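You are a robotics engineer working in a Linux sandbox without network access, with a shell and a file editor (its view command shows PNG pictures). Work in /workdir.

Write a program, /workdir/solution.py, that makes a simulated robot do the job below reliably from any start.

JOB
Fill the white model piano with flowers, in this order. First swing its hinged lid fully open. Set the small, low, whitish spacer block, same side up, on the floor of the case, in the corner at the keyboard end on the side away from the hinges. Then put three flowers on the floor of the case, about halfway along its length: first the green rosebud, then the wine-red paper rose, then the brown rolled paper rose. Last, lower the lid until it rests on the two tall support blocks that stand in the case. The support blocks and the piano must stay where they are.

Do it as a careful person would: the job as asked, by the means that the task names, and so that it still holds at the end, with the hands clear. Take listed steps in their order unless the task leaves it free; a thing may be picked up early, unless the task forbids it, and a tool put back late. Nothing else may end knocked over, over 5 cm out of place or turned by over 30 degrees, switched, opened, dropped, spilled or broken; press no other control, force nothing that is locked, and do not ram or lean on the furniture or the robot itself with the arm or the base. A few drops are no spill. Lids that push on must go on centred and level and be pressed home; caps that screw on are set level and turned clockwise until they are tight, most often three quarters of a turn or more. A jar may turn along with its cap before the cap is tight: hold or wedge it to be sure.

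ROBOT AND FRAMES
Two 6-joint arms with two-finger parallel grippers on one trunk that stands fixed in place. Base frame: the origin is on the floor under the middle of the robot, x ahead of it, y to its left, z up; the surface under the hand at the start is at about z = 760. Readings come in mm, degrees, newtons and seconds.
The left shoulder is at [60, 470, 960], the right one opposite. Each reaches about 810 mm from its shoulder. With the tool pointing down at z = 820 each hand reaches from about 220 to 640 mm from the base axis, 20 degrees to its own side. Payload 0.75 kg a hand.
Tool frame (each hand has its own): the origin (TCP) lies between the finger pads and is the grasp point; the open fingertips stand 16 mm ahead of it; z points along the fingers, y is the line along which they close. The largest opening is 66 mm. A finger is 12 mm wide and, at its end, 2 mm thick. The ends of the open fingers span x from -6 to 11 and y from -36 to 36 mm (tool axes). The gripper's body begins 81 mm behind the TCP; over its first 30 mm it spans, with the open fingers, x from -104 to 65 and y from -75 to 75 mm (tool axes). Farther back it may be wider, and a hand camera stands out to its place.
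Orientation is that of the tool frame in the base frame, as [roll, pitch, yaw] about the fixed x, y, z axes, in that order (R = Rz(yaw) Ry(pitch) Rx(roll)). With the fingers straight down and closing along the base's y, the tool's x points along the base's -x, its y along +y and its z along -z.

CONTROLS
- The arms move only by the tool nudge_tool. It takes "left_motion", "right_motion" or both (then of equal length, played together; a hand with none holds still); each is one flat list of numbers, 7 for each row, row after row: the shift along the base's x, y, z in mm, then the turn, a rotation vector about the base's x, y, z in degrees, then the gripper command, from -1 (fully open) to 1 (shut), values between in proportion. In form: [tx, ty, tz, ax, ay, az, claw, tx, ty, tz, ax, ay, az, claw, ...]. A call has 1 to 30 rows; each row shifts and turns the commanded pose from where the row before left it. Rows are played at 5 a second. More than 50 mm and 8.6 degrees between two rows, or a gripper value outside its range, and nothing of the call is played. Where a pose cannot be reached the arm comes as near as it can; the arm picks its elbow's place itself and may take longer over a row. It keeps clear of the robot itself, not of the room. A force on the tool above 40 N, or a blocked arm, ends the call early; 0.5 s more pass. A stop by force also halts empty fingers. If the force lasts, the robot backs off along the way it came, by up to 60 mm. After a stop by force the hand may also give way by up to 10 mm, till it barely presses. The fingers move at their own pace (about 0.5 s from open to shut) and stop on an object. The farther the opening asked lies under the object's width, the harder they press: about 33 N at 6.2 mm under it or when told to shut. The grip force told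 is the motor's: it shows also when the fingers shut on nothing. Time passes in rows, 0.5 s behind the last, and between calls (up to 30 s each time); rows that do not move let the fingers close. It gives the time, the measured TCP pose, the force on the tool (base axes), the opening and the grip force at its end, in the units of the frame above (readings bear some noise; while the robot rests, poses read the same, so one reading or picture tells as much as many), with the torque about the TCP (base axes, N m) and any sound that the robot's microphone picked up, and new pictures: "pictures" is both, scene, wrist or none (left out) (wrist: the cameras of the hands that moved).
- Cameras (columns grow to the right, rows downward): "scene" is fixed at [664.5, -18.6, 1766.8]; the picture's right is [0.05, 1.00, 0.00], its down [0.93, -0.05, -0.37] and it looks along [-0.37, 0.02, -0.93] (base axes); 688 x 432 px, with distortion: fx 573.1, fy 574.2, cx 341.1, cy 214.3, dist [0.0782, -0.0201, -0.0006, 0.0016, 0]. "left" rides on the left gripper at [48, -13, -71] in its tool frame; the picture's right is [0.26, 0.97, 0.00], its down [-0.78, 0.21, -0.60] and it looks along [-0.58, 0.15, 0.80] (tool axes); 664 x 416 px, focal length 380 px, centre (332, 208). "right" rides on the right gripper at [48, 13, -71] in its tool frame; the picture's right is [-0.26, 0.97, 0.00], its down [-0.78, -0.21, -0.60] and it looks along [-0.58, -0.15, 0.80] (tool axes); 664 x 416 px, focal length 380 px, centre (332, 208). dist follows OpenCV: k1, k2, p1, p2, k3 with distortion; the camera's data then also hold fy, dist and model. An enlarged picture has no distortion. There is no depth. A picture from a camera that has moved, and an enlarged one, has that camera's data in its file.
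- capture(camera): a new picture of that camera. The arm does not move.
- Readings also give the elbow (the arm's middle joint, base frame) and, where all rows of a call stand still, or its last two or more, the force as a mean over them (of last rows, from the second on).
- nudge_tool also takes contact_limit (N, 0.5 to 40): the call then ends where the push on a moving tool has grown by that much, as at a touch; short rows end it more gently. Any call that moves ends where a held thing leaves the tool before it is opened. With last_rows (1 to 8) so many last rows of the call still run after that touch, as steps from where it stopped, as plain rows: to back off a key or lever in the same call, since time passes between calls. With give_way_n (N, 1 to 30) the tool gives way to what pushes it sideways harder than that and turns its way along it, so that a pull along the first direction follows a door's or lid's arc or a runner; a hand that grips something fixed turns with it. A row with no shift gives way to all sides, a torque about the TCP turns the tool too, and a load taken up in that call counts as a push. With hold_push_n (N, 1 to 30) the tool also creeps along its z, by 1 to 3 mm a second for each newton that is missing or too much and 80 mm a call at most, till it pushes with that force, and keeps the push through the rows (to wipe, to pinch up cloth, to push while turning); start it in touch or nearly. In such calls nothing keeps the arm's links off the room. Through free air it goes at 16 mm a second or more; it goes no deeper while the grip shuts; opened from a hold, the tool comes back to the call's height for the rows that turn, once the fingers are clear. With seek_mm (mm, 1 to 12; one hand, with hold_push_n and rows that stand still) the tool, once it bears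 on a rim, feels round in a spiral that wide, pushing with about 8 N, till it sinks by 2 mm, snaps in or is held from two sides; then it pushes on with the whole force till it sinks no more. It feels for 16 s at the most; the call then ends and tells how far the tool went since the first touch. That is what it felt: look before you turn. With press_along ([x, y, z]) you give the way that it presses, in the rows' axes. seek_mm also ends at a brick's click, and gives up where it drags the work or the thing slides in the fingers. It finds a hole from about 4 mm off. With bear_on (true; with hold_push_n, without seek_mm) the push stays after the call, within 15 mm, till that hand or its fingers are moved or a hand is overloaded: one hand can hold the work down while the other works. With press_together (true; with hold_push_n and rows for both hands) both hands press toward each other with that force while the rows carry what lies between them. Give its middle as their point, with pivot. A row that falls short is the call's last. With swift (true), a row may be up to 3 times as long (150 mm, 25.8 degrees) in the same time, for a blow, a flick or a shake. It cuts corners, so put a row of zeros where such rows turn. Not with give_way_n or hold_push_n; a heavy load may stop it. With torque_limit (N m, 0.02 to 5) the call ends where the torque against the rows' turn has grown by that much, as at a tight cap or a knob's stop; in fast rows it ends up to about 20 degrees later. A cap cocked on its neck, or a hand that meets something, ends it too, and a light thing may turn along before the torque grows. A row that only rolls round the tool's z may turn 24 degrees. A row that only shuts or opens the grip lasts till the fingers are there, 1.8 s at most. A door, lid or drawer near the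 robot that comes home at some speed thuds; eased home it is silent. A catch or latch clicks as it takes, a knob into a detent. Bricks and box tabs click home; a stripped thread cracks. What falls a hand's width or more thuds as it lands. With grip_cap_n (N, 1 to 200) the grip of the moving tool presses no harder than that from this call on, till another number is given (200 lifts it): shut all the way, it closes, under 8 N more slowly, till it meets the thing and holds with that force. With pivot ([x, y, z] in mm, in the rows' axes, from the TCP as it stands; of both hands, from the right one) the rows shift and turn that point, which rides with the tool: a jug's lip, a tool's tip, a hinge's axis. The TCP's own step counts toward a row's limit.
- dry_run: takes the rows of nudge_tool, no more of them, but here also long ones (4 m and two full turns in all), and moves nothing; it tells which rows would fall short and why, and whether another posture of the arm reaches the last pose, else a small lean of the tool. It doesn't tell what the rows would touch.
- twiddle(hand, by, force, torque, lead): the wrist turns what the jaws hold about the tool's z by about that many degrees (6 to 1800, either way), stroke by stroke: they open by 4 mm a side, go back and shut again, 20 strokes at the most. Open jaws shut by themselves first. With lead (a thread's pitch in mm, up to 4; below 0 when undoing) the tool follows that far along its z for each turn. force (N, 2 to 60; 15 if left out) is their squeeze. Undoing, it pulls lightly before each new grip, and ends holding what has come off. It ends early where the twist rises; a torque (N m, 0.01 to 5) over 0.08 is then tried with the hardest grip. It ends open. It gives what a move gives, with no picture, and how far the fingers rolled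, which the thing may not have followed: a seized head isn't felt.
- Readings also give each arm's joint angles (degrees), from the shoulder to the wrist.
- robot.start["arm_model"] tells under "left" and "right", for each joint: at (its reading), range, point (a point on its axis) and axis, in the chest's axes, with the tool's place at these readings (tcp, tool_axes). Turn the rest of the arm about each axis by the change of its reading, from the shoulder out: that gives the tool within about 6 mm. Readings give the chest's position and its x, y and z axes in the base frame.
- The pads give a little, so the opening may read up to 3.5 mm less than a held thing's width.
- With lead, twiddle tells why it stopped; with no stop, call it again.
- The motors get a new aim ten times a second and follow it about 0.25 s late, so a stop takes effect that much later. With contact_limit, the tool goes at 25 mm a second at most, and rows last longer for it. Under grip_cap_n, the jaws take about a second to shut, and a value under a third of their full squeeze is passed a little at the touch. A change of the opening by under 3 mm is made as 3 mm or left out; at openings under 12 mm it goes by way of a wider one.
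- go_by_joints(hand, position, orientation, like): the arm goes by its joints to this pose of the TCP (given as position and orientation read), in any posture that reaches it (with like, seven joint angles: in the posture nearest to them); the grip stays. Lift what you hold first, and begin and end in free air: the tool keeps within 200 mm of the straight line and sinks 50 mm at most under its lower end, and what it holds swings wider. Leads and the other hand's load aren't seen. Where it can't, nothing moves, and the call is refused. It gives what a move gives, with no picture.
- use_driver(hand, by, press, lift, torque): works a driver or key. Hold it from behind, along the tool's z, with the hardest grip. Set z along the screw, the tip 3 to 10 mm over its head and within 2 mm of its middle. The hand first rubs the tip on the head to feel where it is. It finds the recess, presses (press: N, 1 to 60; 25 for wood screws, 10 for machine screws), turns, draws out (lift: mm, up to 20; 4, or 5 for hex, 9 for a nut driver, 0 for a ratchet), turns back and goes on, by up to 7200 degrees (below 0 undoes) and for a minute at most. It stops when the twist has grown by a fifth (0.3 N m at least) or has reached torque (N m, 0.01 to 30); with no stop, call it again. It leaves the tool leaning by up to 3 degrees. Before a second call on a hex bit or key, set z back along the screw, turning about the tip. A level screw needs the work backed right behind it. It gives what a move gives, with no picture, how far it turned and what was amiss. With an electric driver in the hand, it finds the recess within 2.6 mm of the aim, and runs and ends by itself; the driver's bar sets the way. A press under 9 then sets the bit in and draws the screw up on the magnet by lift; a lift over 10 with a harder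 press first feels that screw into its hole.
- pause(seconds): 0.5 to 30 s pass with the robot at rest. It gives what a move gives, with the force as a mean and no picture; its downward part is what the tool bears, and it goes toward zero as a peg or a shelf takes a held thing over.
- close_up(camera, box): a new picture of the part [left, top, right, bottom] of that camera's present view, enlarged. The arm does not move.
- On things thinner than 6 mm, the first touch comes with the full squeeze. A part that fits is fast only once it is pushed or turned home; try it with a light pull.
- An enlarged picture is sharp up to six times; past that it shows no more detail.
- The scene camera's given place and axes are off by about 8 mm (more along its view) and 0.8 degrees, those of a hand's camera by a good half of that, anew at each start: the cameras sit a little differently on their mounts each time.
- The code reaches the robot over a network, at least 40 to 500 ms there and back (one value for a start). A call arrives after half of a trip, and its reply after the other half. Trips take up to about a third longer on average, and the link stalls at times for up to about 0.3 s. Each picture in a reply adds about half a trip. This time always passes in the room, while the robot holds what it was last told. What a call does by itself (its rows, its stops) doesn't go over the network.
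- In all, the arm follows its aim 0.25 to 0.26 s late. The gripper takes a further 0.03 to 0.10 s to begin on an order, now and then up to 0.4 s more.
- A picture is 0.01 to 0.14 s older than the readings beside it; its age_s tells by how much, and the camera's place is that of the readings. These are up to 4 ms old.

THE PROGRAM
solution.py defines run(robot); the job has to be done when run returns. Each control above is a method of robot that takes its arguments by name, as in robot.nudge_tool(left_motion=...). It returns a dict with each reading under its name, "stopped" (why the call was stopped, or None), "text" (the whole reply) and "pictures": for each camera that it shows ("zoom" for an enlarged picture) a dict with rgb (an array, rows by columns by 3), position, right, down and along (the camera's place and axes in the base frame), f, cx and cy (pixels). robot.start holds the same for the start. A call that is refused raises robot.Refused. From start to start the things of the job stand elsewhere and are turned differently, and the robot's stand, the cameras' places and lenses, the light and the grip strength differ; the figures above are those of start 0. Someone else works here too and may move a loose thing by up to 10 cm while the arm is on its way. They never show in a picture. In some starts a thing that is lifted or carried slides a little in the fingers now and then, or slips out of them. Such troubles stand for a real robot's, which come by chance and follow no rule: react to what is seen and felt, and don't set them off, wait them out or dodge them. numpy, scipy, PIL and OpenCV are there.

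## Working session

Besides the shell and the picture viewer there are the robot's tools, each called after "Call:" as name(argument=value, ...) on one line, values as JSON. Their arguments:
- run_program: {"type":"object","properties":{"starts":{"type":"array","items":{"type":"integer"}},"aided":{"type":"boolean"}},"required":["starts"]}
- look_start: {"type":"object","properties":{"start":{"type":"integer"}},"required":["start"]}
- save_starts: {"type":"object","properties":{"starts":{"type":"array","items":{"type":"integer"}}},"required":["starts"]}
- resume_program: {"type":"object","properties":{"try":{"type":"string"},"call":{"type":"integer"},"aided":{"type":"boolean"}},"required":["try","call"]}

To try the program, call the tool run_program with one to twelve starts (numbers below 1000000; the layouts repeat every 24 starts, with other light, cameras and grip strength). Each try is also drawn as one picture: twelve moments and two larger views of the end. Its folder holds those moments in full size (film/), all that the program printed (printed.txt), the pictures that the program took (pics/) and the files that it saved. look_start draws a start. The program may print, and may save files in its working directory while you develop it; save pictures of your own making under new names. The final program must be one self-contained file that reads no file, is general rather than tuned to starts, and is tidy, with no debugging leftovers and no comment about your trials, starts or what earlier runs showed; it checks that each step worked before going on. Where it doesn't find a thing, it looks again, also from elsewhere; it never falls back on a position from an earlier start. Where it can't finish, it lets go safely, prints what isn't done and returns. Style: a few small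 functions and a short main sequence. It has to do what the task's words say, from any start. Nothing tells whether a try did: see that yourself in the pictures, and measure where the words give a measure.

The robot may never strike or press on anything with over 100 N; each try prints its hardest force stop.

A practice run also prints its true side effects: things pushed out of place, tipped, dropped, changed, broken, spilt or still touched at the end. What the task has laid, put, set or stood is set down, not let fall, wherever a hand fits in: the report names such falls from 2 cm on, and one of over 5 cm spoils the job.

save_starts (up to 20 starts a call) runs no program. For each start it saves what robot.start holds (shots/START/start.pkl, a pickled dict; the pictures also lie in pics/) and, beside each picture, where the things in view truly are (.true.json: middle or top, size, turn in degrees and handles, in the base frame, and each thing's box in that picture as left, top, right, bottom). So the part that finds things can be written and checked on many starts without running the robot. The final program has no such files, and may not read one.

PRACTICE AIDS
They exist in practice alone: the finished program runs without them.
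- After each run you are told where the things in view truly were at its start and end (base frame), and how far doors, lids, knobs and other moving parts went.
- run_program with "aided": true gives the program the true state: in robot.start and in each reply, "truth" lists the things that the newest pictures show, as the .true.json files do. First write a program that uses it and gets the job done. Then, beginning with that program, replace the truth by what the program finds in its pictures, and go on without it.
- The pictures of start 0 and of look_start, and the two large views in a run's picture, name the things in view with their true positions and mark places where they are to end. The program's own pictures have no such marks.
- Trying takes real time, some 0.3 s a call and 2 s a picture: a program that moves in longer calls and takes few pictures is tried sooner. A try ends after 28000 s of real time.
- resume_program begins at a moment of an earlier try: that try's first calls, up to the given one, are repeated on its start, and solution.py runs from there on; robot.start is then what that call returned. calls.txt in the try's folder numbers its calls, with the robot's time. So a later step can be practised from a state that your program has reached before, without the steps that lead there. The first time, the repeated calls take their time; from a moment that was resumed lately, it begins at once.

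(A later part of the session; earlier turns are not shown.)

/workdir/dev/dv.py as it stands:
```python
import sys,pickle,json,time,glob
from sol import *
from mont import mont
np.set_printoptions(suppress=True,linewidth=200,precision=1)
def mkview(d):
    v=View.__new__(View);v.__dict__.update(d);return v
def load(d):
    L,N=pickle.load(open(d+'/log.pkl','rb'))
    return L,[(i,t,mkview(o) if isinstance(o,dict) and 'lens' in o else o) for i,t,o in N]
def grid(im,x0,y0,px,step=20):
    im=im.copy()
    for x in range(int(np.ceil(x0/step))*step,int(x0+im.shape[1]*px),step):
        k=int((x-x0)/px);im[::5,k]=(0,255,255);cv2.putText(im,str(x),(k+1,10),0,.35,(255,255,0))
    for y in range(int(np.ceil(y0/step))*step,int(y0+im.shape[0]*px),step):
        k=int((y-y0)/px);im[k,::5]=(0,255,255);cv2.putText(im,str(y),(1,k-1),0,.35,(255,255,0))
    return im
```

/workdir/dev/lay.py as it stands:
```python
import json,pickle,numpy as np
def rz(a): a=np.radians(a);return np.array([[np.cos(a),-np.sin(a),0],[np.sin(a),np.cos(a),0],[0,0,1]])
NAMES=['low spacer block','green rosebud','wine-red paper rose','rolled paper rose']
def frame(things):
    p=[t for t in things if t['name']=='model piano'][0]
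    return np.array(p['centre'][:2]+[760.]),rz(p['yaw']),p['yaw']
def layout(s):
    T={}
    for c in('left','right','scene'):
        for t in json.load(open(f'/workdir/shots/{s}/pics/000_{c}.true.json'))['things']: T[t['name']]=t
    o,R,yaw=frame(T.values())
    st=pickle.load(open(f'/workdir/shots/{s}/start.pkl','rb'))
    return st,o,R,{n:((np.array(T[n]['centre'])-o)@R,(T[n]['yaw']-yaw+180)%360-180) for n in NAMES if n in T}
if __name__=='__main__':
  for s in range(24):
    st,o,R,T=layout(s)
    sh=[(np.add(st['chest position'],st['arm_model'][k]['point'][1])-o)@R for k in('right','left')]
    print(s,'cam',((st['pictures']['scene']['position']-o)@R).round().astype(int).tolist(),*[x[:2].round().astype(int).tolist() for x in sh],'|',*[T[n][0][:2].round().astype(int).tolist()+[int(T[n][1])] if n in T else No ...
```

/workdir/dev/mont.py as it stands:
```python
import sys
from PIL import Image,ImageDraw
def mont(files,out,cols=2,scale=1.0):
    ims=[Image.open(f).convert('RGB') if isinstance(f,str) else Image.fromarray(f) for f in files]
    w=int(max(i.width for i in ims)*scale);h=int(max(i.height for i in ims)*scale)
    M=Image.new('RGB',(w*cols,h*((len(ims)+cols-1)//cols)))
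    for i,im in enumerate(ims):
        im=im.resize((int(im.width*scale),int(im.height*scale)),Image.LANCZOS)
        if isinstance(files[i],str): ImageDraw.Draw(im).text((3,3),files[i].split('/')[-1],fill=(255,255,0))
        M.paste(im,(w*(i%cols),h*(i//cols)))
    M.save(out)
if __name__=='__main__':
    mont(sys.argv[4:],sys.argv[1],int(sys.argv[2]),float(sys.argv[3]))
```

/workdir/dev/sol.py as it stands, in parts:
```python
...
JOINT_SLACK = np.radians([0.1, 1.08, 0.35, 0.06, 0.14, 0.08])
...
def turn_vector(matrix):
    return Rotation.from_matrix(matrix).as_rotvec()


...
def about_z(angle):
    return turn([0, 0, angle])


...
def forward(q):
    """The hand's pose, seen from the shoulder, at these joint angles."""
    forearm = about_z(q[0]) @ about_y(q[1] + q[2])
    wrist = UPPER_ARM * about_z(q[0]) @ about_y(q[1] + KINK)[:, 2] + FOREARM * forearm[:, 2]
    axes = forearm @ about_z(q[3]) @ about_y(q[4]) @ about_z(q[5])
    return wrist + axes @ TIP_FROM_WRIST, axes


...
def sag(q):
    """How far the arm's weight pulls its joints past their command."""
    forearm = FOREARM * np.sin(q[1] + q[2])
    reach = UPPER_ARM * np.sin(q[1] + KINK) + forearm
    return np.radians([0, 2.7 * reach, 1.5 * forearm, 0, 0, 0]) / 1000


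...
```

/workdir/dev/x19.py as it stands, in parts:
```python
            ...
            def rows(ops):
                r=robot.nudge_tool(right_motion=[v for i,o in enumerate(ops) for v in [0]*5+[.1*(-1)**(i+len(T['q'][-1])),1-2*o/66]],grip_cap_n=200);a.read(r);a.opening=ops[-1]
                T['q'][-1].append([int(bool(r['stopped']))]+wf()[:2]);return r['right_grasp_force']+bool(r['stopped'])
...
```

```bash
cd /workdir/dev; cat > c8.py <<'E'
from dv import *
np.set_printoptions(precision=2)
A=pickle.load(open('/tmp/c6.pkl','rb'));rows=[]
for (run,side),D in A.items():
    if side!='right': continue
    R=[]
    for d in D:
        if d['stops'] or len(d['C'])<5: continue
        w=np.sign(d['C'][-2]-d['C'][-1]);ok=((d['q']-d['q0'])*w>.004)
        if not(ok[1] and ok[2]): continue
        c=d['C'][-2]+sag(d['q'])-JOINT_SLACK*w
        (p0,R0),(p1,R1)=forward(c),forward(d['q']);Z=about_z(d['q'][0])
        last=(forward(d['C'][-5])[0]-forward(d['C'][-6])[0])@Z if len(d['C'])>5 else np.zeros(3)
        R.append([*(p1-p0)@Z,*np.degrees(turn_vector(R1@R0.T))@Z,*last,np.degrees(d['q'][2]),*w[1:3],*np.degrees(d['q']-c),d['t']])
    if len(R)>20:
        R=np.array(R);print(run[4:],len(R),'mean',R[:,:6].mean(0),'std',R[:,:6].std(0));R[:,:6]-=R[:,:6].mean(0);rows.append(R)
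        if '56' in run: ex=R
R=np.vstack(rows);X=np.c_[np.ones(len(R)),R[:,6:9]/20,np.sign(R[:,6:9]),R[:,10:12],(R[:,9]-90)/30]
for j in range(3):
    c=np.linalg.lstsq(X,R[:,j],rcond=None)[0];r=R[:,j]-X@c;print(j,c,R[:,j].std().round(2),r.std().round(2),'lag1',np.corrcoef(r[1:],r[:-1])[0,1].round(2))
print(np.corrcoef(R[:,[13,14,16]].T))
E
python3 c8.py
```

```text
start37 51 mean [ 0.44 -0.28 -3.01 -0.03  0.31 -0.06] std [0.76 0.82 2.5  0.4  0.36 0.17]
start41 56 mean [-0.25  0.47 -2.59 -0.13  0.28 -0.03] std [1.07 1.   2.37 0.28 0.37 0.2 ]
start42 29 mean [ 0.49 -0.31 -2.68 -0.02  0.17  0.06] std [1.22 0.78 2.33 0.26 0.38 0.16]
start56 54 mean [-0.14 -0.68 -3.14 -0.09  0.21  0.02] std [1.15 0.86 2.46 0.31 0.36 0.15]
start59 53 mean [-0.54  0.13 -3.11  0.04  0.21  0.09] std [0.9  0.85 2.22 0.27 0.33 0.15]
start61 49 mean [ 1.18 -0.   -3.25  0.05  0.21  0.09] std [1.13 1.15 2.8  0.24 0.36 0.19]
start66 33 mean [ 0.17  0.27 -2.44 -0.05  0.21  0.08] std [1.28 1.02 2.36 0.23 0.34 0.15]
start67 57 mean [ 0.46  0.48 -3.02 -0.07  0.23  0.08] std [1.02 0.93 2.06 0.3  0.35 0.17]
start71 55 mean [ 0.66  0.38 -2.71 -0.15  0.19 -0.03] std [1.05 0.82 1.88 0.3  0.35 0.2 ]
0 [-0.06  0.3  -0.17 -0.47 -0.04 -0.01  0.38  0.17  0.18 -0.2 ] 1.05 1.02 lag1 0.18
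1 [-0.05 -0.17 -0.19  0.07  0.1  -0.11  0.03 -0.    0.   -0.16] 0.92 0.89 lag1 0.19
2 [-0.24 -0.94 -1.98 -1.01  0.43 -0.06  0.67  1.13  0.16 -0.07] 2.34 2.04 lag1 0.19
[[ 1.   -0.73  0.53]
 [-0.73  1.   -0.81]
 [ 0.53 -0.81  1.  ]]
```

```bash
cd /workdir/dev
cp -r ../src src_044; cut -c1-240 mock.py; cat m2.sh; cut -c1-220 trace.py
```

```text
"""kinematic mock: tests the planning on all layouts (no pictures)"""
import sol,sys,traceback
from dv import *
from lay import layout,NAMES
from types import SimpleNamespace as NS
class Rob:
    class Refused(Exception): pass
_enter=Arm.enter
def go(s,seed=None,verbose=False,fixed=None):
    st,o,R,T=layout(s);rob=Rob();rob.start=st;out=[];rows=[0]
    W={k:Thing(k,at_height(T[n][0],0),T[n][1]+(90 if k is RED else 0)) for k,n in zip(KINDS,NAMES)}
    edge=(np.array([488,-78,760.])-o)@R+[237,-177,0]
    if seed is not None and seed<1000:
        rng=np.random.default_rng(seed);k=KINDS[rng.integers(4)]
        while 1:
            a=rng.uniform(0,7);f=W[k].foot+rng.uniform(30,100)*np.array([np.cos(a),np.sin(a),0])
            if f[0]<edge[0]-15 and f[1]>edge[1]+12 and not inside(CASE,f) and room_beside(piano_points(12),f)>25 and all(np.linalg.norm(f-t.foot)>40 for t in W.values() if t.kind is not k): break
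        W[k]=Thing(k,f,rng.uniform(0,360));out.append(f'MOVED {k.name[:5]} {f[:2].round()}')
    if fixed: W.update(fixed)
    whole=View(st['pictures']['scene']);whole.place,whole.axes=(whole.place-o)@R,whole.axes@R
    top=NS(holds=lambda p:(p[...,0]<edge[0])&(p[...,1]>edge[1]),bare_round=lambda p:np.minimum(edge[0]-p[...,0],p[...,1]-edge[1]))
    sol.Scene=lambda r:NS(base_place=-o@R,base_axes=R.T,level=lambda v:0,tiles=[],top=top,whole=whole,look_at=lambda *a:whole)
    def follow(a,path): a.joints=path[-1];rows[0]+=len(path)+7;a.width=a.opening or a.width
    def grip(a,op,f=0):
        a.opening=a.width=op;p=a.pose()[0]
        if op==0:
            k=min(W,key=lambda k:np.linalg.norm(W[k].foot-p));a.width={SPACER:23,BUD:21,RED:21,ROLLED:23}[k];a.held=k
            if k is SPACER and abs(a.pose()[1][:,1]@about_z(np.radians(W[k].yaw))[:,0])>.7: a.width=27.5
        elif getattr(a,'held',0): W[a.held]=Thing(a.held,at_height(p,FLOOR*(p[2]>50)),np.degrees(np.arctan2(*a.pose()[1][1::-1,0])));a.held=None
    Arm.follow,Arm.grip=follow,grip
    rng2=np.random.default_rng(seed or s)
    def enter(a,sc): _enter(a,sc);a.errors[:6]=np.radians(rng2.normal(0,(.3,.7,.7,2.5,3,2.5)))
    Arm.enter=enter
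    Arm.look=lambda a:(a.sightings.append(0),NS(place=a.camera(a.joints,a.errors)[0]))[1];Arm.learn=lambda a,*x:a.sightings.append(0);Arm.find_mount=lambda *a:True
    Job.match=lambda j,v,k,f:(1.,W[k]) if np.abs(W[k].foot-f).max()<40 else (0.,None)
    sol.lid_angle_in=lambda v,e:e
    sol.print=lambda *a:out.append('!!'+' '.join(map(str,a)))
    def pg(*a,**k):
        r=plan_grasp(*a,**k)
        if sys._getframe(1).f_code.co_name=='close_in' and r: out.append(f'{a[2].kind.name[0]}{r.lean:3d} {r.room:2.0f}')
        return r
    def br(*a):
        r=best_release(*a)
        if sys._getframe(1).f_code.co_name=='set_down' and r: out.append(f'>{r.room:2.0f}'+('' if r.foot[2] else str(r.foot[:2].astype(int)))+' |')
        return r
    sol.plan_grasp,sol.best_release=pg,br
    t=time.time()
    try: sol.run(rob)
    except Exception: out.append(traceback.format_exc()[-600:])
    if verbose or any(x.startswith('!!') or 'Error' in x for x in out): print(s,seed,*dict.fromkeys(out) if not verbose else out,rows[0]//5,'s cpu',round(time.time()-t),flush=True)
if __name__=='__main__':
    for s in eval(sys.argv[1]): go(s%24,s if s>23 else None,s<24 or len(sys.argv)>2)
cd /workdir; python3 dev/build.py dev/trace.py; cd dev; export OMP_NUM_THREADS=1 OPENBLAS_NUM_THREADS=1
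python3 mock.py "list($1)[::2]" $2 >/tmp/a1 2>&1 & python3 mock.py "list($1)[1::2]" $2 >/tmp/a2 2>&1; wait
if grep -q Error /tmp/a1 /tmp/a2; then grep -h -m1 -B7 Error /tmp/a1 /tmp/a2 | cut -c1-200 | head -9; else cat /tmp/a1 /tmp/a2 | sort -n | cut -c1-330 | head -40; fi

# ---- dev trace
print=lambda *a:(_b.print(*a),say('PRINT',*a))
_N={SPACER:'low spacer block',BUD:'green rosebud',RED:'wine-red paper rose',ROLLED:'rolled paper rose'}
def _true(kind):
    for l in _LOG[::-1]:
        for t in l[2].get('truth') or []:
            if t['name']==_N[kind]:
                p=[t for t in _LOG[0][2]['truth'] if t['name']=='model piano'][0]
                return f"TRUE {(np.array(t['centre'])-[*p['centre'][:2],760])@about_z(np.radians(p['yaw']))} tilt {t['tilt']}"
    return ''
def _show(o):
    if isinstance(o,Kind): return o.name[:6]
    if isinstance(o,Thing): return f'{o.foot} {o.yaw:.0f} {_true(o.kind)}'
    if isinstance(o,Hold): return f'{o.foot} yaw {o.yaw:.0f} lean {o.lean} open {o.opening:.0f} room {o.room:.1f}'
    if isinstance(o,Arm): return o.side
    if isinstance(o,(float,np.floating)): return f'{o:.2f}'
    if isinstance(o,(bool,np.bool_,int)) or o is None: return str(o)
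    if type(o) is tuple: return ' '.join(map(_show,o))
    return ''
def _trace(f,when=lambda:True):
    def g(*a,**k):
        t=_time.process_time();r=f(*a,**k)
        if when(): say(f.__name__,_show(a),'->',_show(r),f'({_time.process_time()-t:.0f}s)')
        return r
    return g
import sys as _sys
_from=lambda *n:(lambda:_sys._getframe(2).f_code.co_name in n)
for _n in('find','look_by_hand','free_hands','survey','bring_near'): setattr(Job,_n,_trace(getattr(Job,_n)))
Job.match=_trace(Job.match,_from('close_in'));Arm.find_mount=_trace(Arm.find_mount)
plan_grasp=_trace(plan_grasp,_from('close_in'));best_release=_trace(best_release,_from('set_down'));lid_angle_in=_trace(lid_angle_in)
```

```bash
cd /workdir && wc -l src/*.py && cat src/10_base.py
```

```text
  367 src/10_base.py
   66 src/20_room.py
  113 src/25_sight.py
  226 src/30_arm.py
  148 src/40_plan.py
  337 src/60_job.py
 1257 total
"""Fill the model piano with flowers.

All places are in the piano's frame, in mm: the origin lies on the table under
the piano's middle, x points away from the hinges, y from the keyboard to the
tail and z up. The scene camera finds that frame from the lid's outline and maps
the table's grain. Each hand finds its true pose from that grain and learns from
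it how its readings err. A hand's pose is that of the point between its fingertips.
"""
from collections import namedtuple
from functools import partial
from itertools import accumulate, islice, product

import cv2
import numpy as np
from scipy.ndimage import map_coordinates
from scipy.optimize import differential_evolution, least_squares
from scipy.spatial.transform import Rotation

# The piano's shape. The lid's outline is given as (distance from the hinge, y).
HINGE = np.array([-78.3, 0.0, 97.0])
FLOOR, RIM = 75.0, 97.0
LID_SHUT, LID_OPEN, LID_WIDTH = 12.0, 96.0, 152.6
LID = np.array([
    (0, -88.3), (152.6, -88.3), (152.6, -48), (151.5, -42), (148, -35.5), (142, -30),
    (133, -24), (124, -17), (118, -10), (115, -4), (114, 3), (114, 60), (113, 72),
    (110, 84), (105, 95), (98, 104), (90, 111), (80, 115), (68, 117.5), (53, 118.3),
    (40, 117), (28, 113.5), (17, 107), (8, 98), (2.5, 88), (0.3, 78)])
HINGE_TABS = [(-15, -55), (-15, -43), (-15, 37), (-15, 49)]
CASE, WALL = LID + HINGE[:2], 3.3
KEYBOARD = np.array([(-77, -117), (75, -117), (75, -88), (-77, -88)])
SUPPORTS, SUPPORT = [(2.3, -58.7), (2.3, 62.2)], (28.0, 23.5, 36.0)

# The robot's build.
TABLE_IN_BASE = 760.0
UPPER_ARM, FOREARM, KINK = 305.85, 300.0, np.radians(11.23)
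TIP_FROM_TCP = np.array([3.3, 0.0, 16.0])
TIP_FROM_WRIST = TIP_FROM_TCP + [0, 0, 199.7]
WIDEST = 66.0
# The hand's body: from and to along its x, half width, from and to behind the fingertips.
HAND_BOXES = [(-33, 33, 75, 87, 115), (-107, 0, 25, 95, 140), (0, 62, 35, 80, 120), (-35, 35, 35, 87, 260)]
JOINT_LOW = np.radians([-110, -40, 36, -110, 14, -168])
JOINT_HIGH = np.radians([110, 66, 150, 110, 120, 168])
JOINT_SLACK = np.radians([0.1, 1.08, 0.35, 0.06, 0.14, 0.08])

# Handling: the distance from which a hand looks before it closes in, the room that is
# ample round it, and the opening and least tilt with which it swings the lid.
HOVER, AMPLE, LID_JAWS, LID_TILT = 45.0, 9.0, 52.0, 38

# The maps of the table: a fine one of its grain and a coarse one of its top.
CELL, MAP_CORNER, MAP_SIZE = 0.6, np.array([-450.0, -240.0]), (1280, 960)
TOP_CELL, TOP_CORNER, TOP_SIZE = 3.0, np.array([-480.0, -345.0]), (300, 240)
UP = np.array([0.0, 0.0, 1.0])


class Trouble(Exception):
    """A step did not work."""


# ---------------------------------------------------------------- geometry

def turn(vector):
    return cv2.Rodrigues(np.asarray(vector, float))[0]


def turn_vector(matrix):
    return Rotation.from_matrix(matrix).as_rotvec()


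def about_y(angle):
    return turn([0, angle, 0])


def about_z(angle):
    return turn([0, 0, angle])


def hand_axes(yaw, lean=0.0, bank=0.0):
    """Fingers down, the camera on the side of yaw; lean tips the fingers away
    from the camera's side and bank tips them along their closing line (degrees)."""
    upright = Rotation.from_euler("ZYX", [yaw, lean, bank], degrees=True)
    return upright.as_matrix() @ np.diag([1.0, -1.0, -1.0])


def lid_axes(angle):
    """Columns: outward along the lid, along the hinge, out of the lid's top."""
    return about_y(-np.radians(angle))


def along_outline(polygon, step):
    """Points along an anticlockwise polygon, and their outward normals."""
    points, normals = [], []
    for a, b in zip(polygon, np.roll(polygon, -1, 0)):
        length = np.linalg.norm(b - a)
        count = max(1, round(length / step))
        points += [a + (b - a) * (i + 0.5) / count for i in range(count)]
        normals += [np.array([b[1] - a[1], a[0] - b[0]]) / length] * count
    return np.array(points), np.array(normals)


def at_height(points, z):
    points = np.asarray(points, float)[..., :2]
    return np.concatenate([points, np.full_like(points[..., :1], z)], -1)


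def lid_edge(angle, step):
    points, normals = along_outline(LID, step)
    axes = lid_axes(angle)
    return HINGE + at_height(points, 3) @ axes.T, at_height(normals, 0) @ axes.T


# ---------------------------------------------------------------- pictures

class View:
    """A picture with its camera's place and axes (rows: right, down, along)."""

    def __init__(self, picture, place=None, axes=None):
        self.lens = np.array([[picture["f"], 0, picture["cx"] - 0.5],
                              [0, picture.get("fy", picture["f"]), picture["cy"] - 0.5],
                              [0, 0, 1]])
        self.rgb = np.ascontiguousarray(picture["rgb"], np.uint8)
        if picture.get("dist") is not None:
            self.rgb = cv2.undistort(self.rgb, self.lens, np.array(picture["dist"], float))
        self.size = np.array(self.rgb.shape[1::-1])
        told = np.array([picture["right"], picture["down"], picture["along"]])
        self.place = np.array(picture["position"] if place is None else place, float)
        self.axes = Rotation.from_matrix(told).as_matrix() if axes is None else axes

    def project(self, points):
        q = (np.asarray(points, float) - self.place) @ (self.lens @ self.axes).T
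        return q[..., :2] / np.maximum(q[..., 2:], 1e-3)

    def shows(self, points):
        pixels = self.project(points)
        return ((pixels > 1) & (pixels < self.size - 2)).all(-1)

    def locate(self, pixels, z):
        """Where the rays through these pixels reach the height z."""
        rays = at_height(pixels, 1) @ np.linalg.inv(self.lens).T @ self.axes
        return self.place + rays * (z - self.place[2]) / rays[..., 2:]

    def colours(self, points):
        """The picture's colours at a two-dimensional array of points."""
        pixels = np.clip(self.project(points), -9, 9999).astype(np.float32)
        return cv2.remap(self.rgb, pixels, None, cv2.INTER_CUBIC, borderMode=cv2.BORDER_REPLICATE)

    def from_above(self, corner, size, z, cell=CELL):
        """The picture laid onto the level z (columns x, rows y), and where it is valid."""
        grid = at_height(corner + cell * np.indices(size).T, z)
        return self.colours(grid), self.shows(grid)


def blur(image, sigma):
    return cv2.GaussianBlur(image, (0, 0), sigma)


def lightness(rgb):
    return np.log(cv2.cvtColor(rgb, cv2.COLOR_RGB2GRAY).astype(np.float32) + 8)


def grain(rgb):
    """The fine pattern of a surface, freed of light and shade."""
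    light = lightness(rgb)
    fine = blur(light, 1.2) - blur(light, 4)
    return fine / np.sqrt(blur(fine * fine, 5) + 1e-5)


# ---------------------------------------------------------------- piano and table

def search_piano(view):
    """The piano's rough place and turn in the base frame, from the lid's outline."""
    corner, size, cell = np.array([100.0, -600.0]), (400, 480), 2.5
    level = TABLE_IN_BASE + RIM + 16
    rgb, valid = view.from_above(corner, size, level, cell)
    slope = np.dstack(np.gradient(blur(lightness(rgb), 1.5))[::-1])
    slope *= valid[..., None] / (np.linalg.norm(slope, axis=2, keepdims=True) + 0.03)
    points, normals = lid_edge(LID_SHUT, 4)
    slant = view.axes[2, :2] / view.axes[2, 2]
    best = (-np.inf,)
    for yaw in np.radians(np.arange(0, 360, 3)):
        p, n = points @ about_z(yaw).T, normals @ about_z(yaw).T
        spots = p[:, :2] - (p[:, 2:] + TABLE_IN_BASE - level) * slant
        columns, rows = (np.round(spots / cell).astype(int) + 64).T
        pattern = np.zeros((129, 129, 2), np.float32)
        pattern[rows, columns] = -n[:, :2]
        _, score, _, spot = cv2.minMaxLoc(cv2.matchTemplate(slope, pattern, cv2.TM_CCORR))
        if score > best[0]:
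            best = score, at_height(corner + cell * (np.array(spot) + 64), TABLE_IN_BASE), yaw
    return best[1], about_z(best[2])


def align_to_lid(view):
    """Shift and turn the view's camera till the shut lid's outline fits its picture.
    Returns the share of the outline that lies on an edge."""
    (points, normals), steps = lid_edge(LID_SHUT, 2), np.arange(-100, 101) / 4
    middle, rows = points.mean(0), np.arange(len(points))
    effects = np.c_[normals[:, :2], (normals * (points - middle)).sum(1), np.cross(points, normals)[:, 2]]
    for spread in np.outer((1, 0.15), (7, 7, 0.04, 0.05)):
        grey = view.colours(points[:, None] + normals[:, None] * steps[:, None]).mean(2)
        fall = -np.gradient(cv2.GaussianBlur(grey, (13, 1), 2), axis=1) / np.median(grey[:, :80])
        edges = np.tanh(np.sqrt(fall.clip(0) / 0.03))

        def under(x):
            return map_coordinates(edges, [rows, 100 - 4 * effects @ x], order=1)

        x = differential_evolution(lambda x: -under(x).mean(), np.c_[-spread, spread],
                                   strategy="rand1bin", popsize=25, tol=1e-3, seed=0, polish=False).x
        view.place = about_z(x[3]) @ (view.place + x[2] * (view.place - middle)) + at_height(x, 0)
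        view.axes = view.axes @ about_z(x[3]).T
    return (under(x) > 0.35).mean()


def camera_from(points, pixels, view):
    """The camera place and axes, near the view's, that show the points at these pixels."""
    _, spin, shift = cv2.solvePnP(points, pixels, view.lens, None,
                                  turn_vector(view.axes).reshape(3, 1),
                                  (-view.axes @ view.place).reshape(3, 1), True)
    return (-turn(spin).T @ shift).ravel(), turn(spin)


def summit(before, top, after):
    return 0.5 * (before - after) / min(before - 2 * top + after, -1e-6)


class TableMap:
    """The table's grain as the scene camera sees it."""

    def __init__(self, views):
        self.grain = np.zeros(MAP_SIZE[::-1], np.float32)
        for view in views:
            rgb, valid = view.from_above(MAP_CORNER, MAP_SIZE, 0)
            self.grain[valid] = grain(rgb)[valid]

    def matches(self, view, reach, step, least, half=16):
        """Points of the table and the view's pixels that show them."""
        rgb, valid = view.from_above(MAP_CORNER, MAP_SIZE, 0)
        seen, rim, pairs = grain(rgb), half + reach, []
        valid = cv2.erode((valid & (self.grain != 0)).astype(np.uint8), np.ones((2 * half,) * 2))
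        below = (view.place[:2] - MAP_CORNER) / CELL
        for y in range(rim, MAP_SIZE[1] - rim, step):
            for x in range(rim, MAP_SIZE[0] - rim, step):
                if not valid[y, x] or CELL * np.hypot(*(below - (x, y))) > 2 * view.place[2]:
                    continue
                fit = cv2.matchTemplate(self.grain[y - rim:y + rim, x - rim:x + rim],
                                        seen[y - half:y + half, x - half:x + half],
                                        cv2.TM_CCOEFF_NORMED)
                _, top, _, (i, j) = cv2.minMaxLoc(fit)
                if top > least and 0 < min(i, j) and max(i, j) < 2 * reach:
                    pairs.append([(x + i - reach + summit(*fit[j, i - 1:i + 2]),
                                   y + j - reach + summit(*fit[j - 1:j + 2, i])), (x, y)])
        pairs = at_height(MAP_CORNER + CELL * np.reshape(pairs, (-1, 2, 2)), 0)
        return pairs[:, 0], view.project(pairs[:, 1])

    def register(self, view, twists=(0,)):
        """Give the view its true camera pose. Returns the matches, or None if it can't."""
        place, axes = view.place, view.axes
        step = int(np.clip(place[2] / 8, 12, 30))
        for twist in twists:
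            view.place, view.axes = place, axes @ about_z(np.radians(twist))
            for reach, least, slack in ((70, 0.4, 1.5), (8, 0.55, 0.6), (3, 0.65, 0.4)):
                points, pixels = self.matches(view, reach, step, least)
                if len(points) < 12:
                    break
                _, agree = cv2.findHomography(view.locate(pixels, 0)[:, :2], points[:, :2],
                                              cv2.RANSAC, slack)
                if agree is None or agree.sum() < (10 if reach > 3 else 20):
                    break
                points, pixels = points[agree.ravel() > 0], pixels[agree.ravel() > 0]
                view.place, view.axes = camera_from(points, pixels, view)
                if np.linalg.norm(view.place - place) > 80:
                    break
            else:
                return points, pixels
        view.place, view.axes = place, axes
        return None


class TableTop:
    """Where the table's top is and where it is bare, by its colour in the scene camera's view."""

    def __init__(self, view):
        grid = at_height(TOP_CORNER + TOP_CELL * np.indices(TOP_SIZE).T, 0)
        tint, shown = tints(view.colours(grid), 0.8), in_sight(view, grid, LID_SHUT)
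        tint -= np.median(tint[shown & (np.linalg.norm(grid, axis=2) < 160)], axis=0)
        other = (np.abs(tint[..., :2].sum(2)) > 0.17) | (np.abs(tint[..., 2]) > 0.8)
        bare = cv2.medianBlur((~(shown & other)).astype(np.uint8), 3)
        self.rooms = TOP_CELL * cv2.distanceTransform(bare, cv2.DIST_L2, 5)
        self.mask = cv2.morphologyEx(bare, cv2.MORPH_CLOSE,
                                     cv2.getStructuringElement(cv2.MORPH_ELLIPSE, (25, 25))) > 0

    @staticmethod
    def cells(points):
        cells = np.clip(np.round((points[..., :2] - TOP_CORNER) / TOP_CELL), 0, np.subtract(TOP_SIZE, 1))
        return cells[..., 1].astype(int), cells[..., 0].astype(int)

    def holds(self, points):
        return self.mask[self.cells(points)]

    def bare_round(self, points):
        return self.rooms[self.cells(points)]


class Scene:
    """The fixed camera, placed in the piano's frame."""

    def __init__(self, robot):
        self.robot = robot
        for _ in range(3):
            self.whole = View(robot.capture(camera="scene")["pictures"]["scene"])
            told_place, told_axes = self.whole.place, self.whole.axes
            origin, axes = search_piano(self.whole)
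            self.whole.place, self.whole.axes = (told_place - origin) @ axes, told_axes @ axes
            self.lid_view = self.look_at((-10, 10, RIM + 16))
            if self.align() > 0.55:
                break
        else:
            raise Trouble("the piano was not found")
        self.base_axes = self.whole.axes.T @ told_axes
        self.base_place = self.whole.place - self.base_axes @ told_place
        self.base_place[2] = -TABLE_IN_BASE
        self.tiles = list(self.survey())
        self.table, self.top = TableMap(self.tiles), TableTop(self.whole)

    def align(self):
        share = align_to_lid(self.lid_view)
        self.whole.place, self.whole.axes = self.lid_view.place, self.lid_view.axes
        return share

    def look_at(self, point, cell=CELL):
        """A close-up round the point, with pixels of about this size."""
        whole = self.whole
        depth = (point - whole.place) @ whole.axes[2]
        size = np.round(whole.size / np.clip(depth / whole.lens[0, 0] / cell, 1, 6))
        corner = np.clip(np.round(whole.project(point) - size / 2), 0, whole.size - size)
        reply = self.robot.close_up(camera="scene", box=[int(v) for v in (*corner, *(corner + size))])
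        return View(reply["pictures"]["zoom"], whole.place, whole.axes)

    def survey(self):
        """Close-ups of the table all round the piano."""
        for x in (170, 0, -170, -320):
            for y in (-70, 110):
                yield self.look_at((x, y, 0))

    def level(self, hand_views):
        """Take out the camera's tilt: only a level map agrees with the hands' pictures."""
        place = self.whole.place
        found = [(view, self.table.register(view, (0, -4, 4, -8, 8))) for view in hand_views]

        def misfit(tilt):
            errors = [0.1 * tilt]
            for view, (points, pixels) in (pair for pair in found if pair[1]):
                rays = (points - place) @ turn(np.radians([*tilt, 0])).T
                points = place - rays * place[2] / rays[:, 2:]
                view.place, view.axes = camera_from(points, pixels, view)
                errors.append((view.project(points) - pixels).ravel())
            return np.concatenate(errors)

        level = misfit(np.zeros(2))
        slopes = np.column_stack([misfit(step) - level for step in np.eye(2)])
        tilt = np.linalg.lstsq(slopes, -level, rcond=None)[0]
        righting = turn(np.radians([*tilt, 0]))
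        self.lid_view.place, self.lid_view.axes = righting @ place, self.whole.axes @ righting.T
        self.align()
        for tile in self.tiles:
            tile.place, tile.axes = self.whole.place, self.whole.axes
        self.table, self.top = TableMap(self.tiles), TableTop(self.whole)
```

```bash
cd /workdir && cat src/20_room.py src/25_sight.py
```

```text
# ---------------------------------------------------------------- things and room

# size: length, width and height. hue: redness and yellowness against the ground.
# tips: the fingertips' height in the grasp. squeeze: the grip's force; the flowers are frail.
# parting: how much the fingers open to let go. goal: where it goes.
Kind = namedtuple("Kind", "name size hue tips squeeze parting goal")
SPACER = Kind("spacer block", (28, 23.5, 16), None, 5.3, 10, 7, (41, -55))
BUD = Kind("green rosebud", (26, 26, 26), (0.0, 0.28), 6, 3, 12, (-39, -22))
RED = Kind("wine-red paper rose", (39, 29, 28), (0.25, 0.06), 3.7, 1, 14, (-31, 22))
ROLLED = Kind("rolled paper rose", (24, 24, 15), (0.08, 0.23), 5, 4, 9, (-8, -8))
KINDS = (SPACER, BUD, RED, ROLLED)

# Where a thing's middle may end: in the case's corner, or halfway along it.
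CORNER, HALFWAY = ((31, -74), (58, -45)), ((-66, -35), (2, 41))

# foot: the point under its middle. yaw: the direction of its length, in degrees.
Thing = namedtuple("Thing", "kind foot yaw")


def in_place(thing):
    low, high = CORNER if thing.kind is SPACER else HALFWAY
    return thing.foot[2] == FLOOR and (low < thing.foot[:2]).all() and (thing.foot[:2] < high).all()


def prism(polygon, low, high, step=4.0):
    """Points on the sides of an upright prism."""
    ring = along_outline(np.array(polygon, float), step)[0]
    return np.vstack([at_height(ring, z) for z in np.arange(high, low, -12.0)])


def rectangle(middle, length, width, yaw=0.0):
    corners = np.array([(-1, -1), (1, -1), (1, 1), (-1, 1)]) * (length, width) / 2
    return middle[:2] + corners @ about_z(np.radians(yaw))[:2, :2].T


def inside(polygon, points):
    """Whether points lie within a polygon, seen from above."""
    x, y, crossings = points[..., 0], points[..., 1], 0
    for (x0, y0), (x1, y1) in zip(polygon, np.roll(polygon, -1, 0)):
        if y0 != y1:
            crossings = crossings + (((y0 > y) != (y1 > y)) & (x < x0 + (y - y0) * (x1 - x0) / (y1 - y0)))
    return crossings % 2 == 1


def piano_points(lid_angle):
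    """Points on the case, keyboard, support blocks and lid."""
    grid = np.mgrid[0:LID_WIDTH:8, -88:120:8].reshape(2, -1).T
    sheet = np.vstack([grid[inside(LID, grid)], along_outline(LID, 4)[0], HINGE_TABS])
    outer, normals = along_outline(CASE, 3)
    return np.vstack([
        prism(CASE, 30, RIM, 6), at_height(outer - WALL * normals, RIM),
        at_height(outer - WALL * normals, FLOOR + 10), prism(KEYBOARD, 30, FLOOR + 10, 6),
        *[prism(rectangle(np.array(middle), *SUPPORT[:2]), FLOOR, FLOOR + SUPPORT[2]) for middle in SUPPORTS],
        *[HINGE + at_height(sheet, face) @ lid_axes(lid_angle).T for face in (0, 6)]])


def thing_points(thing):
    length, width, height = thing.kind.size
    if thing.kind is SPACER:
        return prism(rectangle(thing.foot, length, width, thing.yaw), thing.foot[2], thing.foot[2] + height)
    angles = np.radians(np.arange(0, 360, 15))
    ring = np.c_[length * np.cos(angles), width * np.sin(angles)] / 2
    shell = np.vstack([at_height(ring * size, height * level) for size, level in ((1, 0.3), (1, 0.7), (0.6, 1))])
    return thing.foot + shell @ about_z(np.radians(thing.yaw)).T


# ---------------------------------------------------------------- seeing things

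def in_sight(view, points, lid_angle):
    """Whether the view shows these points, over the table or in the case, past the piano."""
    rays, shown = view.place - points, view.shows(points)

    def at_level(z):
        return points + rays * (z - points[..., 2:]) / rays[..., 2:]

    if points[..., 2].mean() >= FLOOR:
        shown &= inside(CASE, points) & inside(CASE, at_level(RIM))
        for middle in SUPPORTS:
            shown &= ~inside(rectangle(middle, *SUPPORT[:2]), at_level(FLOOR + SUPPORT[2]))
    else:
        for outline, z in ((CASE, RIM), (CASE, FLOOR), (CASE, 50), (KEYBOARD, FLOOR), (KEYBOARD, 50)):
            if view.place[2] > z + 5:
                shown &= ~inside(outline * 1.03, at_level(z))
    eye, spots = (view.place - HINGE) @ lid_axes(lid_angle), (points - HINGE) @ lid_axes(lid_angle)
    share = spots[..., 2:] / (spots[..., 2:] - eye[2])
    return shown & ~(inside(LID, spots + share * (eye - spots)) & (spots[..., 2] * eye[2] < 0))


def tints(rgb, sigma=1.5):
    """Redness, yellowness and lightness."""
    red, green, blue = cv2.split(np.log(blur(rgb.astype(np.float32), sigma) + 8))
    return np.dstack([red - green, green - blue, green])


def square_grid(half):
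    return np.mgrid[-half:half + 1, -half:half + 1].T


def flower_scores(tint, shown, hue):
    """How much each pixel has of the hue, and how like a round patch of it its surroundings are."""
    radii = np.linalg.norm(square_grid(22), axis=2)
    disc, ring = radii <= 12, (radii > 16) & (radii < 22)
    share = shown * np.clip(tint[..., :2] @ hue / (hue @ hue) * 3 - 0.6, 0, 1)
    mean = cv2.filter2D(tint * shown[..., None], -1, disc / disc.sum())
    off_hue = np.arctan2(mean[..., 1], mean[..., 0]) - np.arctan2(hue[1], hue[0])
    roundness = cv2.filter2D(share, -1, disc / disc.sum() - 1.5 * ring / ring.sum())
    return share, roundness * np.exp(-(off_hue / 0.27) ** 4)


def find_flower(view, kind, foot, reach, visible):
    """What is most like the flower within reach of foot: (likeness, Thing)."""
    middle = foot + UP * kind.size[2] / 2
    for span in (reach, 8):
        offsets = square_grid(span + 22)
        facing = Rotation.align_vectors([view.place - middle], [UP])[0].as_matrix()
        grid = middle + offsets @ facing[:, :2].T
        level = view.locate(view.project(grid), middle[2])
        shown = visible(level)
        if shown.sum() < 600:
            return 0.0, None
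        tint = tints(view.colours(grid))
        tint -= np.median(tint[shown & (tint[..., 2] > np.percentile(tint[shown, 2], 70) - 0.7)], axis=0)
        share, score = flower_scores(tint, shown, np.array(kind.hue))
        score *= np.abs(offsets).max(2) <= span
        body = (np.linalg.norm(offsets - offsets.reshape(-1, 2)[score.argmax()], axis=2) < 20) & (share > 0.5)
        if score.max() < 0.15 or body.sum() < 100:
            return 0.0, None
        moments = cv2.moments(cv2.convexHull(level[body][:, :2].astype(np.float32)))
        middle = np.array([moments["m10"] / moments["m00"], moments["m01"] / moments["m00"], middle[2]])
    yaw = np.degrees(np.arctan2(2 * moments["mu11"], moments["mu20"] - moments["mu02"])) / 2
    return score.max(), Thing(kind, at_height(middle, foot[2]), yaw)


def rectangle_scores(light, a, b):
    """How sharp the edges of a rectangle with these half sides are round each pixel, and how smooth it is within."""
    down, across = np.abs(np.gradient(blur(light, 0.8)))
    ends, sides = cv2.blur(across, (1, 2 * b - 5)), cv2.blur(down, (2 * a - 5, 1))
    edges = np.roll(ends, a, 1) * np.roll(ends, -a, 1) * np.roll(sides, b, 0) * np.roll(sides, -b, 0)
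    return np.abs(edges) ** 0.25 / (10 * cv2.blur(across + down, (2 * a - 7, 2 * b - 7)) + 0.1)


def find_block(view, kind, foot, reach, visible):
    """What is most like the block's top within reach of foot: (likeness, Thing)."""
    (length, width, height), yaw = kind.size, 0
    for cell, span, twists in ((1.0, reach, np.r_[0:180:6]), (0.5, 3, np.r_[-6:7:1.5, 84:97:1.5])):
        shown, options = visible(foot + at_height(square_grid(span), height)), []
        if not shown.any():
            return 0.0, None
        offsets = at_height(cell * square_grid(round((1.42 * span + 18) / cell)), height)
        for angle in yaw + twists:
            grid = foot + offsets @ about_z(np.radians(angle)).T
            score = rectangle_scores(lightness(view.colours(grid)), round(length / 2 / cell), round(width / 2 / cell))
            cells = np.clip(np.round(grid - foot).astype(int) + span + 1, 0, 2 * span + 2)
            score *= np.pad(shown, 1)[cells[..., 1], cells[..., 0]]
            options.append((score.max(), grid.reshape(-1, 3)[score.argmax()], angle))
        likeness, top, yaw = max(options, key=lambda option: option[0])
        foot = at_height(top, foot[2])
    return likeness, Thing(kind, foot, yaw)


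def lid_angle_in(view, expected):
    """The angle at which the lid's outline lies best on the edges in the view."""
    slopes = np.dstack(np.gradient(blur(lightness(view.rgb), 1.2))[::-1])
    outline, normals = along_outline(LID, 2)
    free, quarter = outline[:, 0] > 40, np.array([[0, 1], [-1, 0]])
    outline, onward = outline[free], (outline + normals @ quarter)[free]

    def fit(angle, face):
        points, nexts = (HINGE + at_height(p, face) @ lid_axes(angle).T for p in (outline, onward))
        shown = view.shows(points)
        pixels = view.project(points[shown])
        across = (view.project(nexts[shown]) - pixels) @ quarter
        columns, rows = np.round(pixels).astype(int).T
        return np.sqrt(np.abs((slopes[rows, columns] * across).sum(1)) / np.linalg.norm(across, axis=1)).sum()

    return max(np.arange(LID_SHUT - 1, LID_OPEN + 1.6, 0.25),
               key=lambda angle: (fit(angle, 0) + fit(angle, 3)) * (1.2 if abs(angle - expected) < 2 else 1))
```

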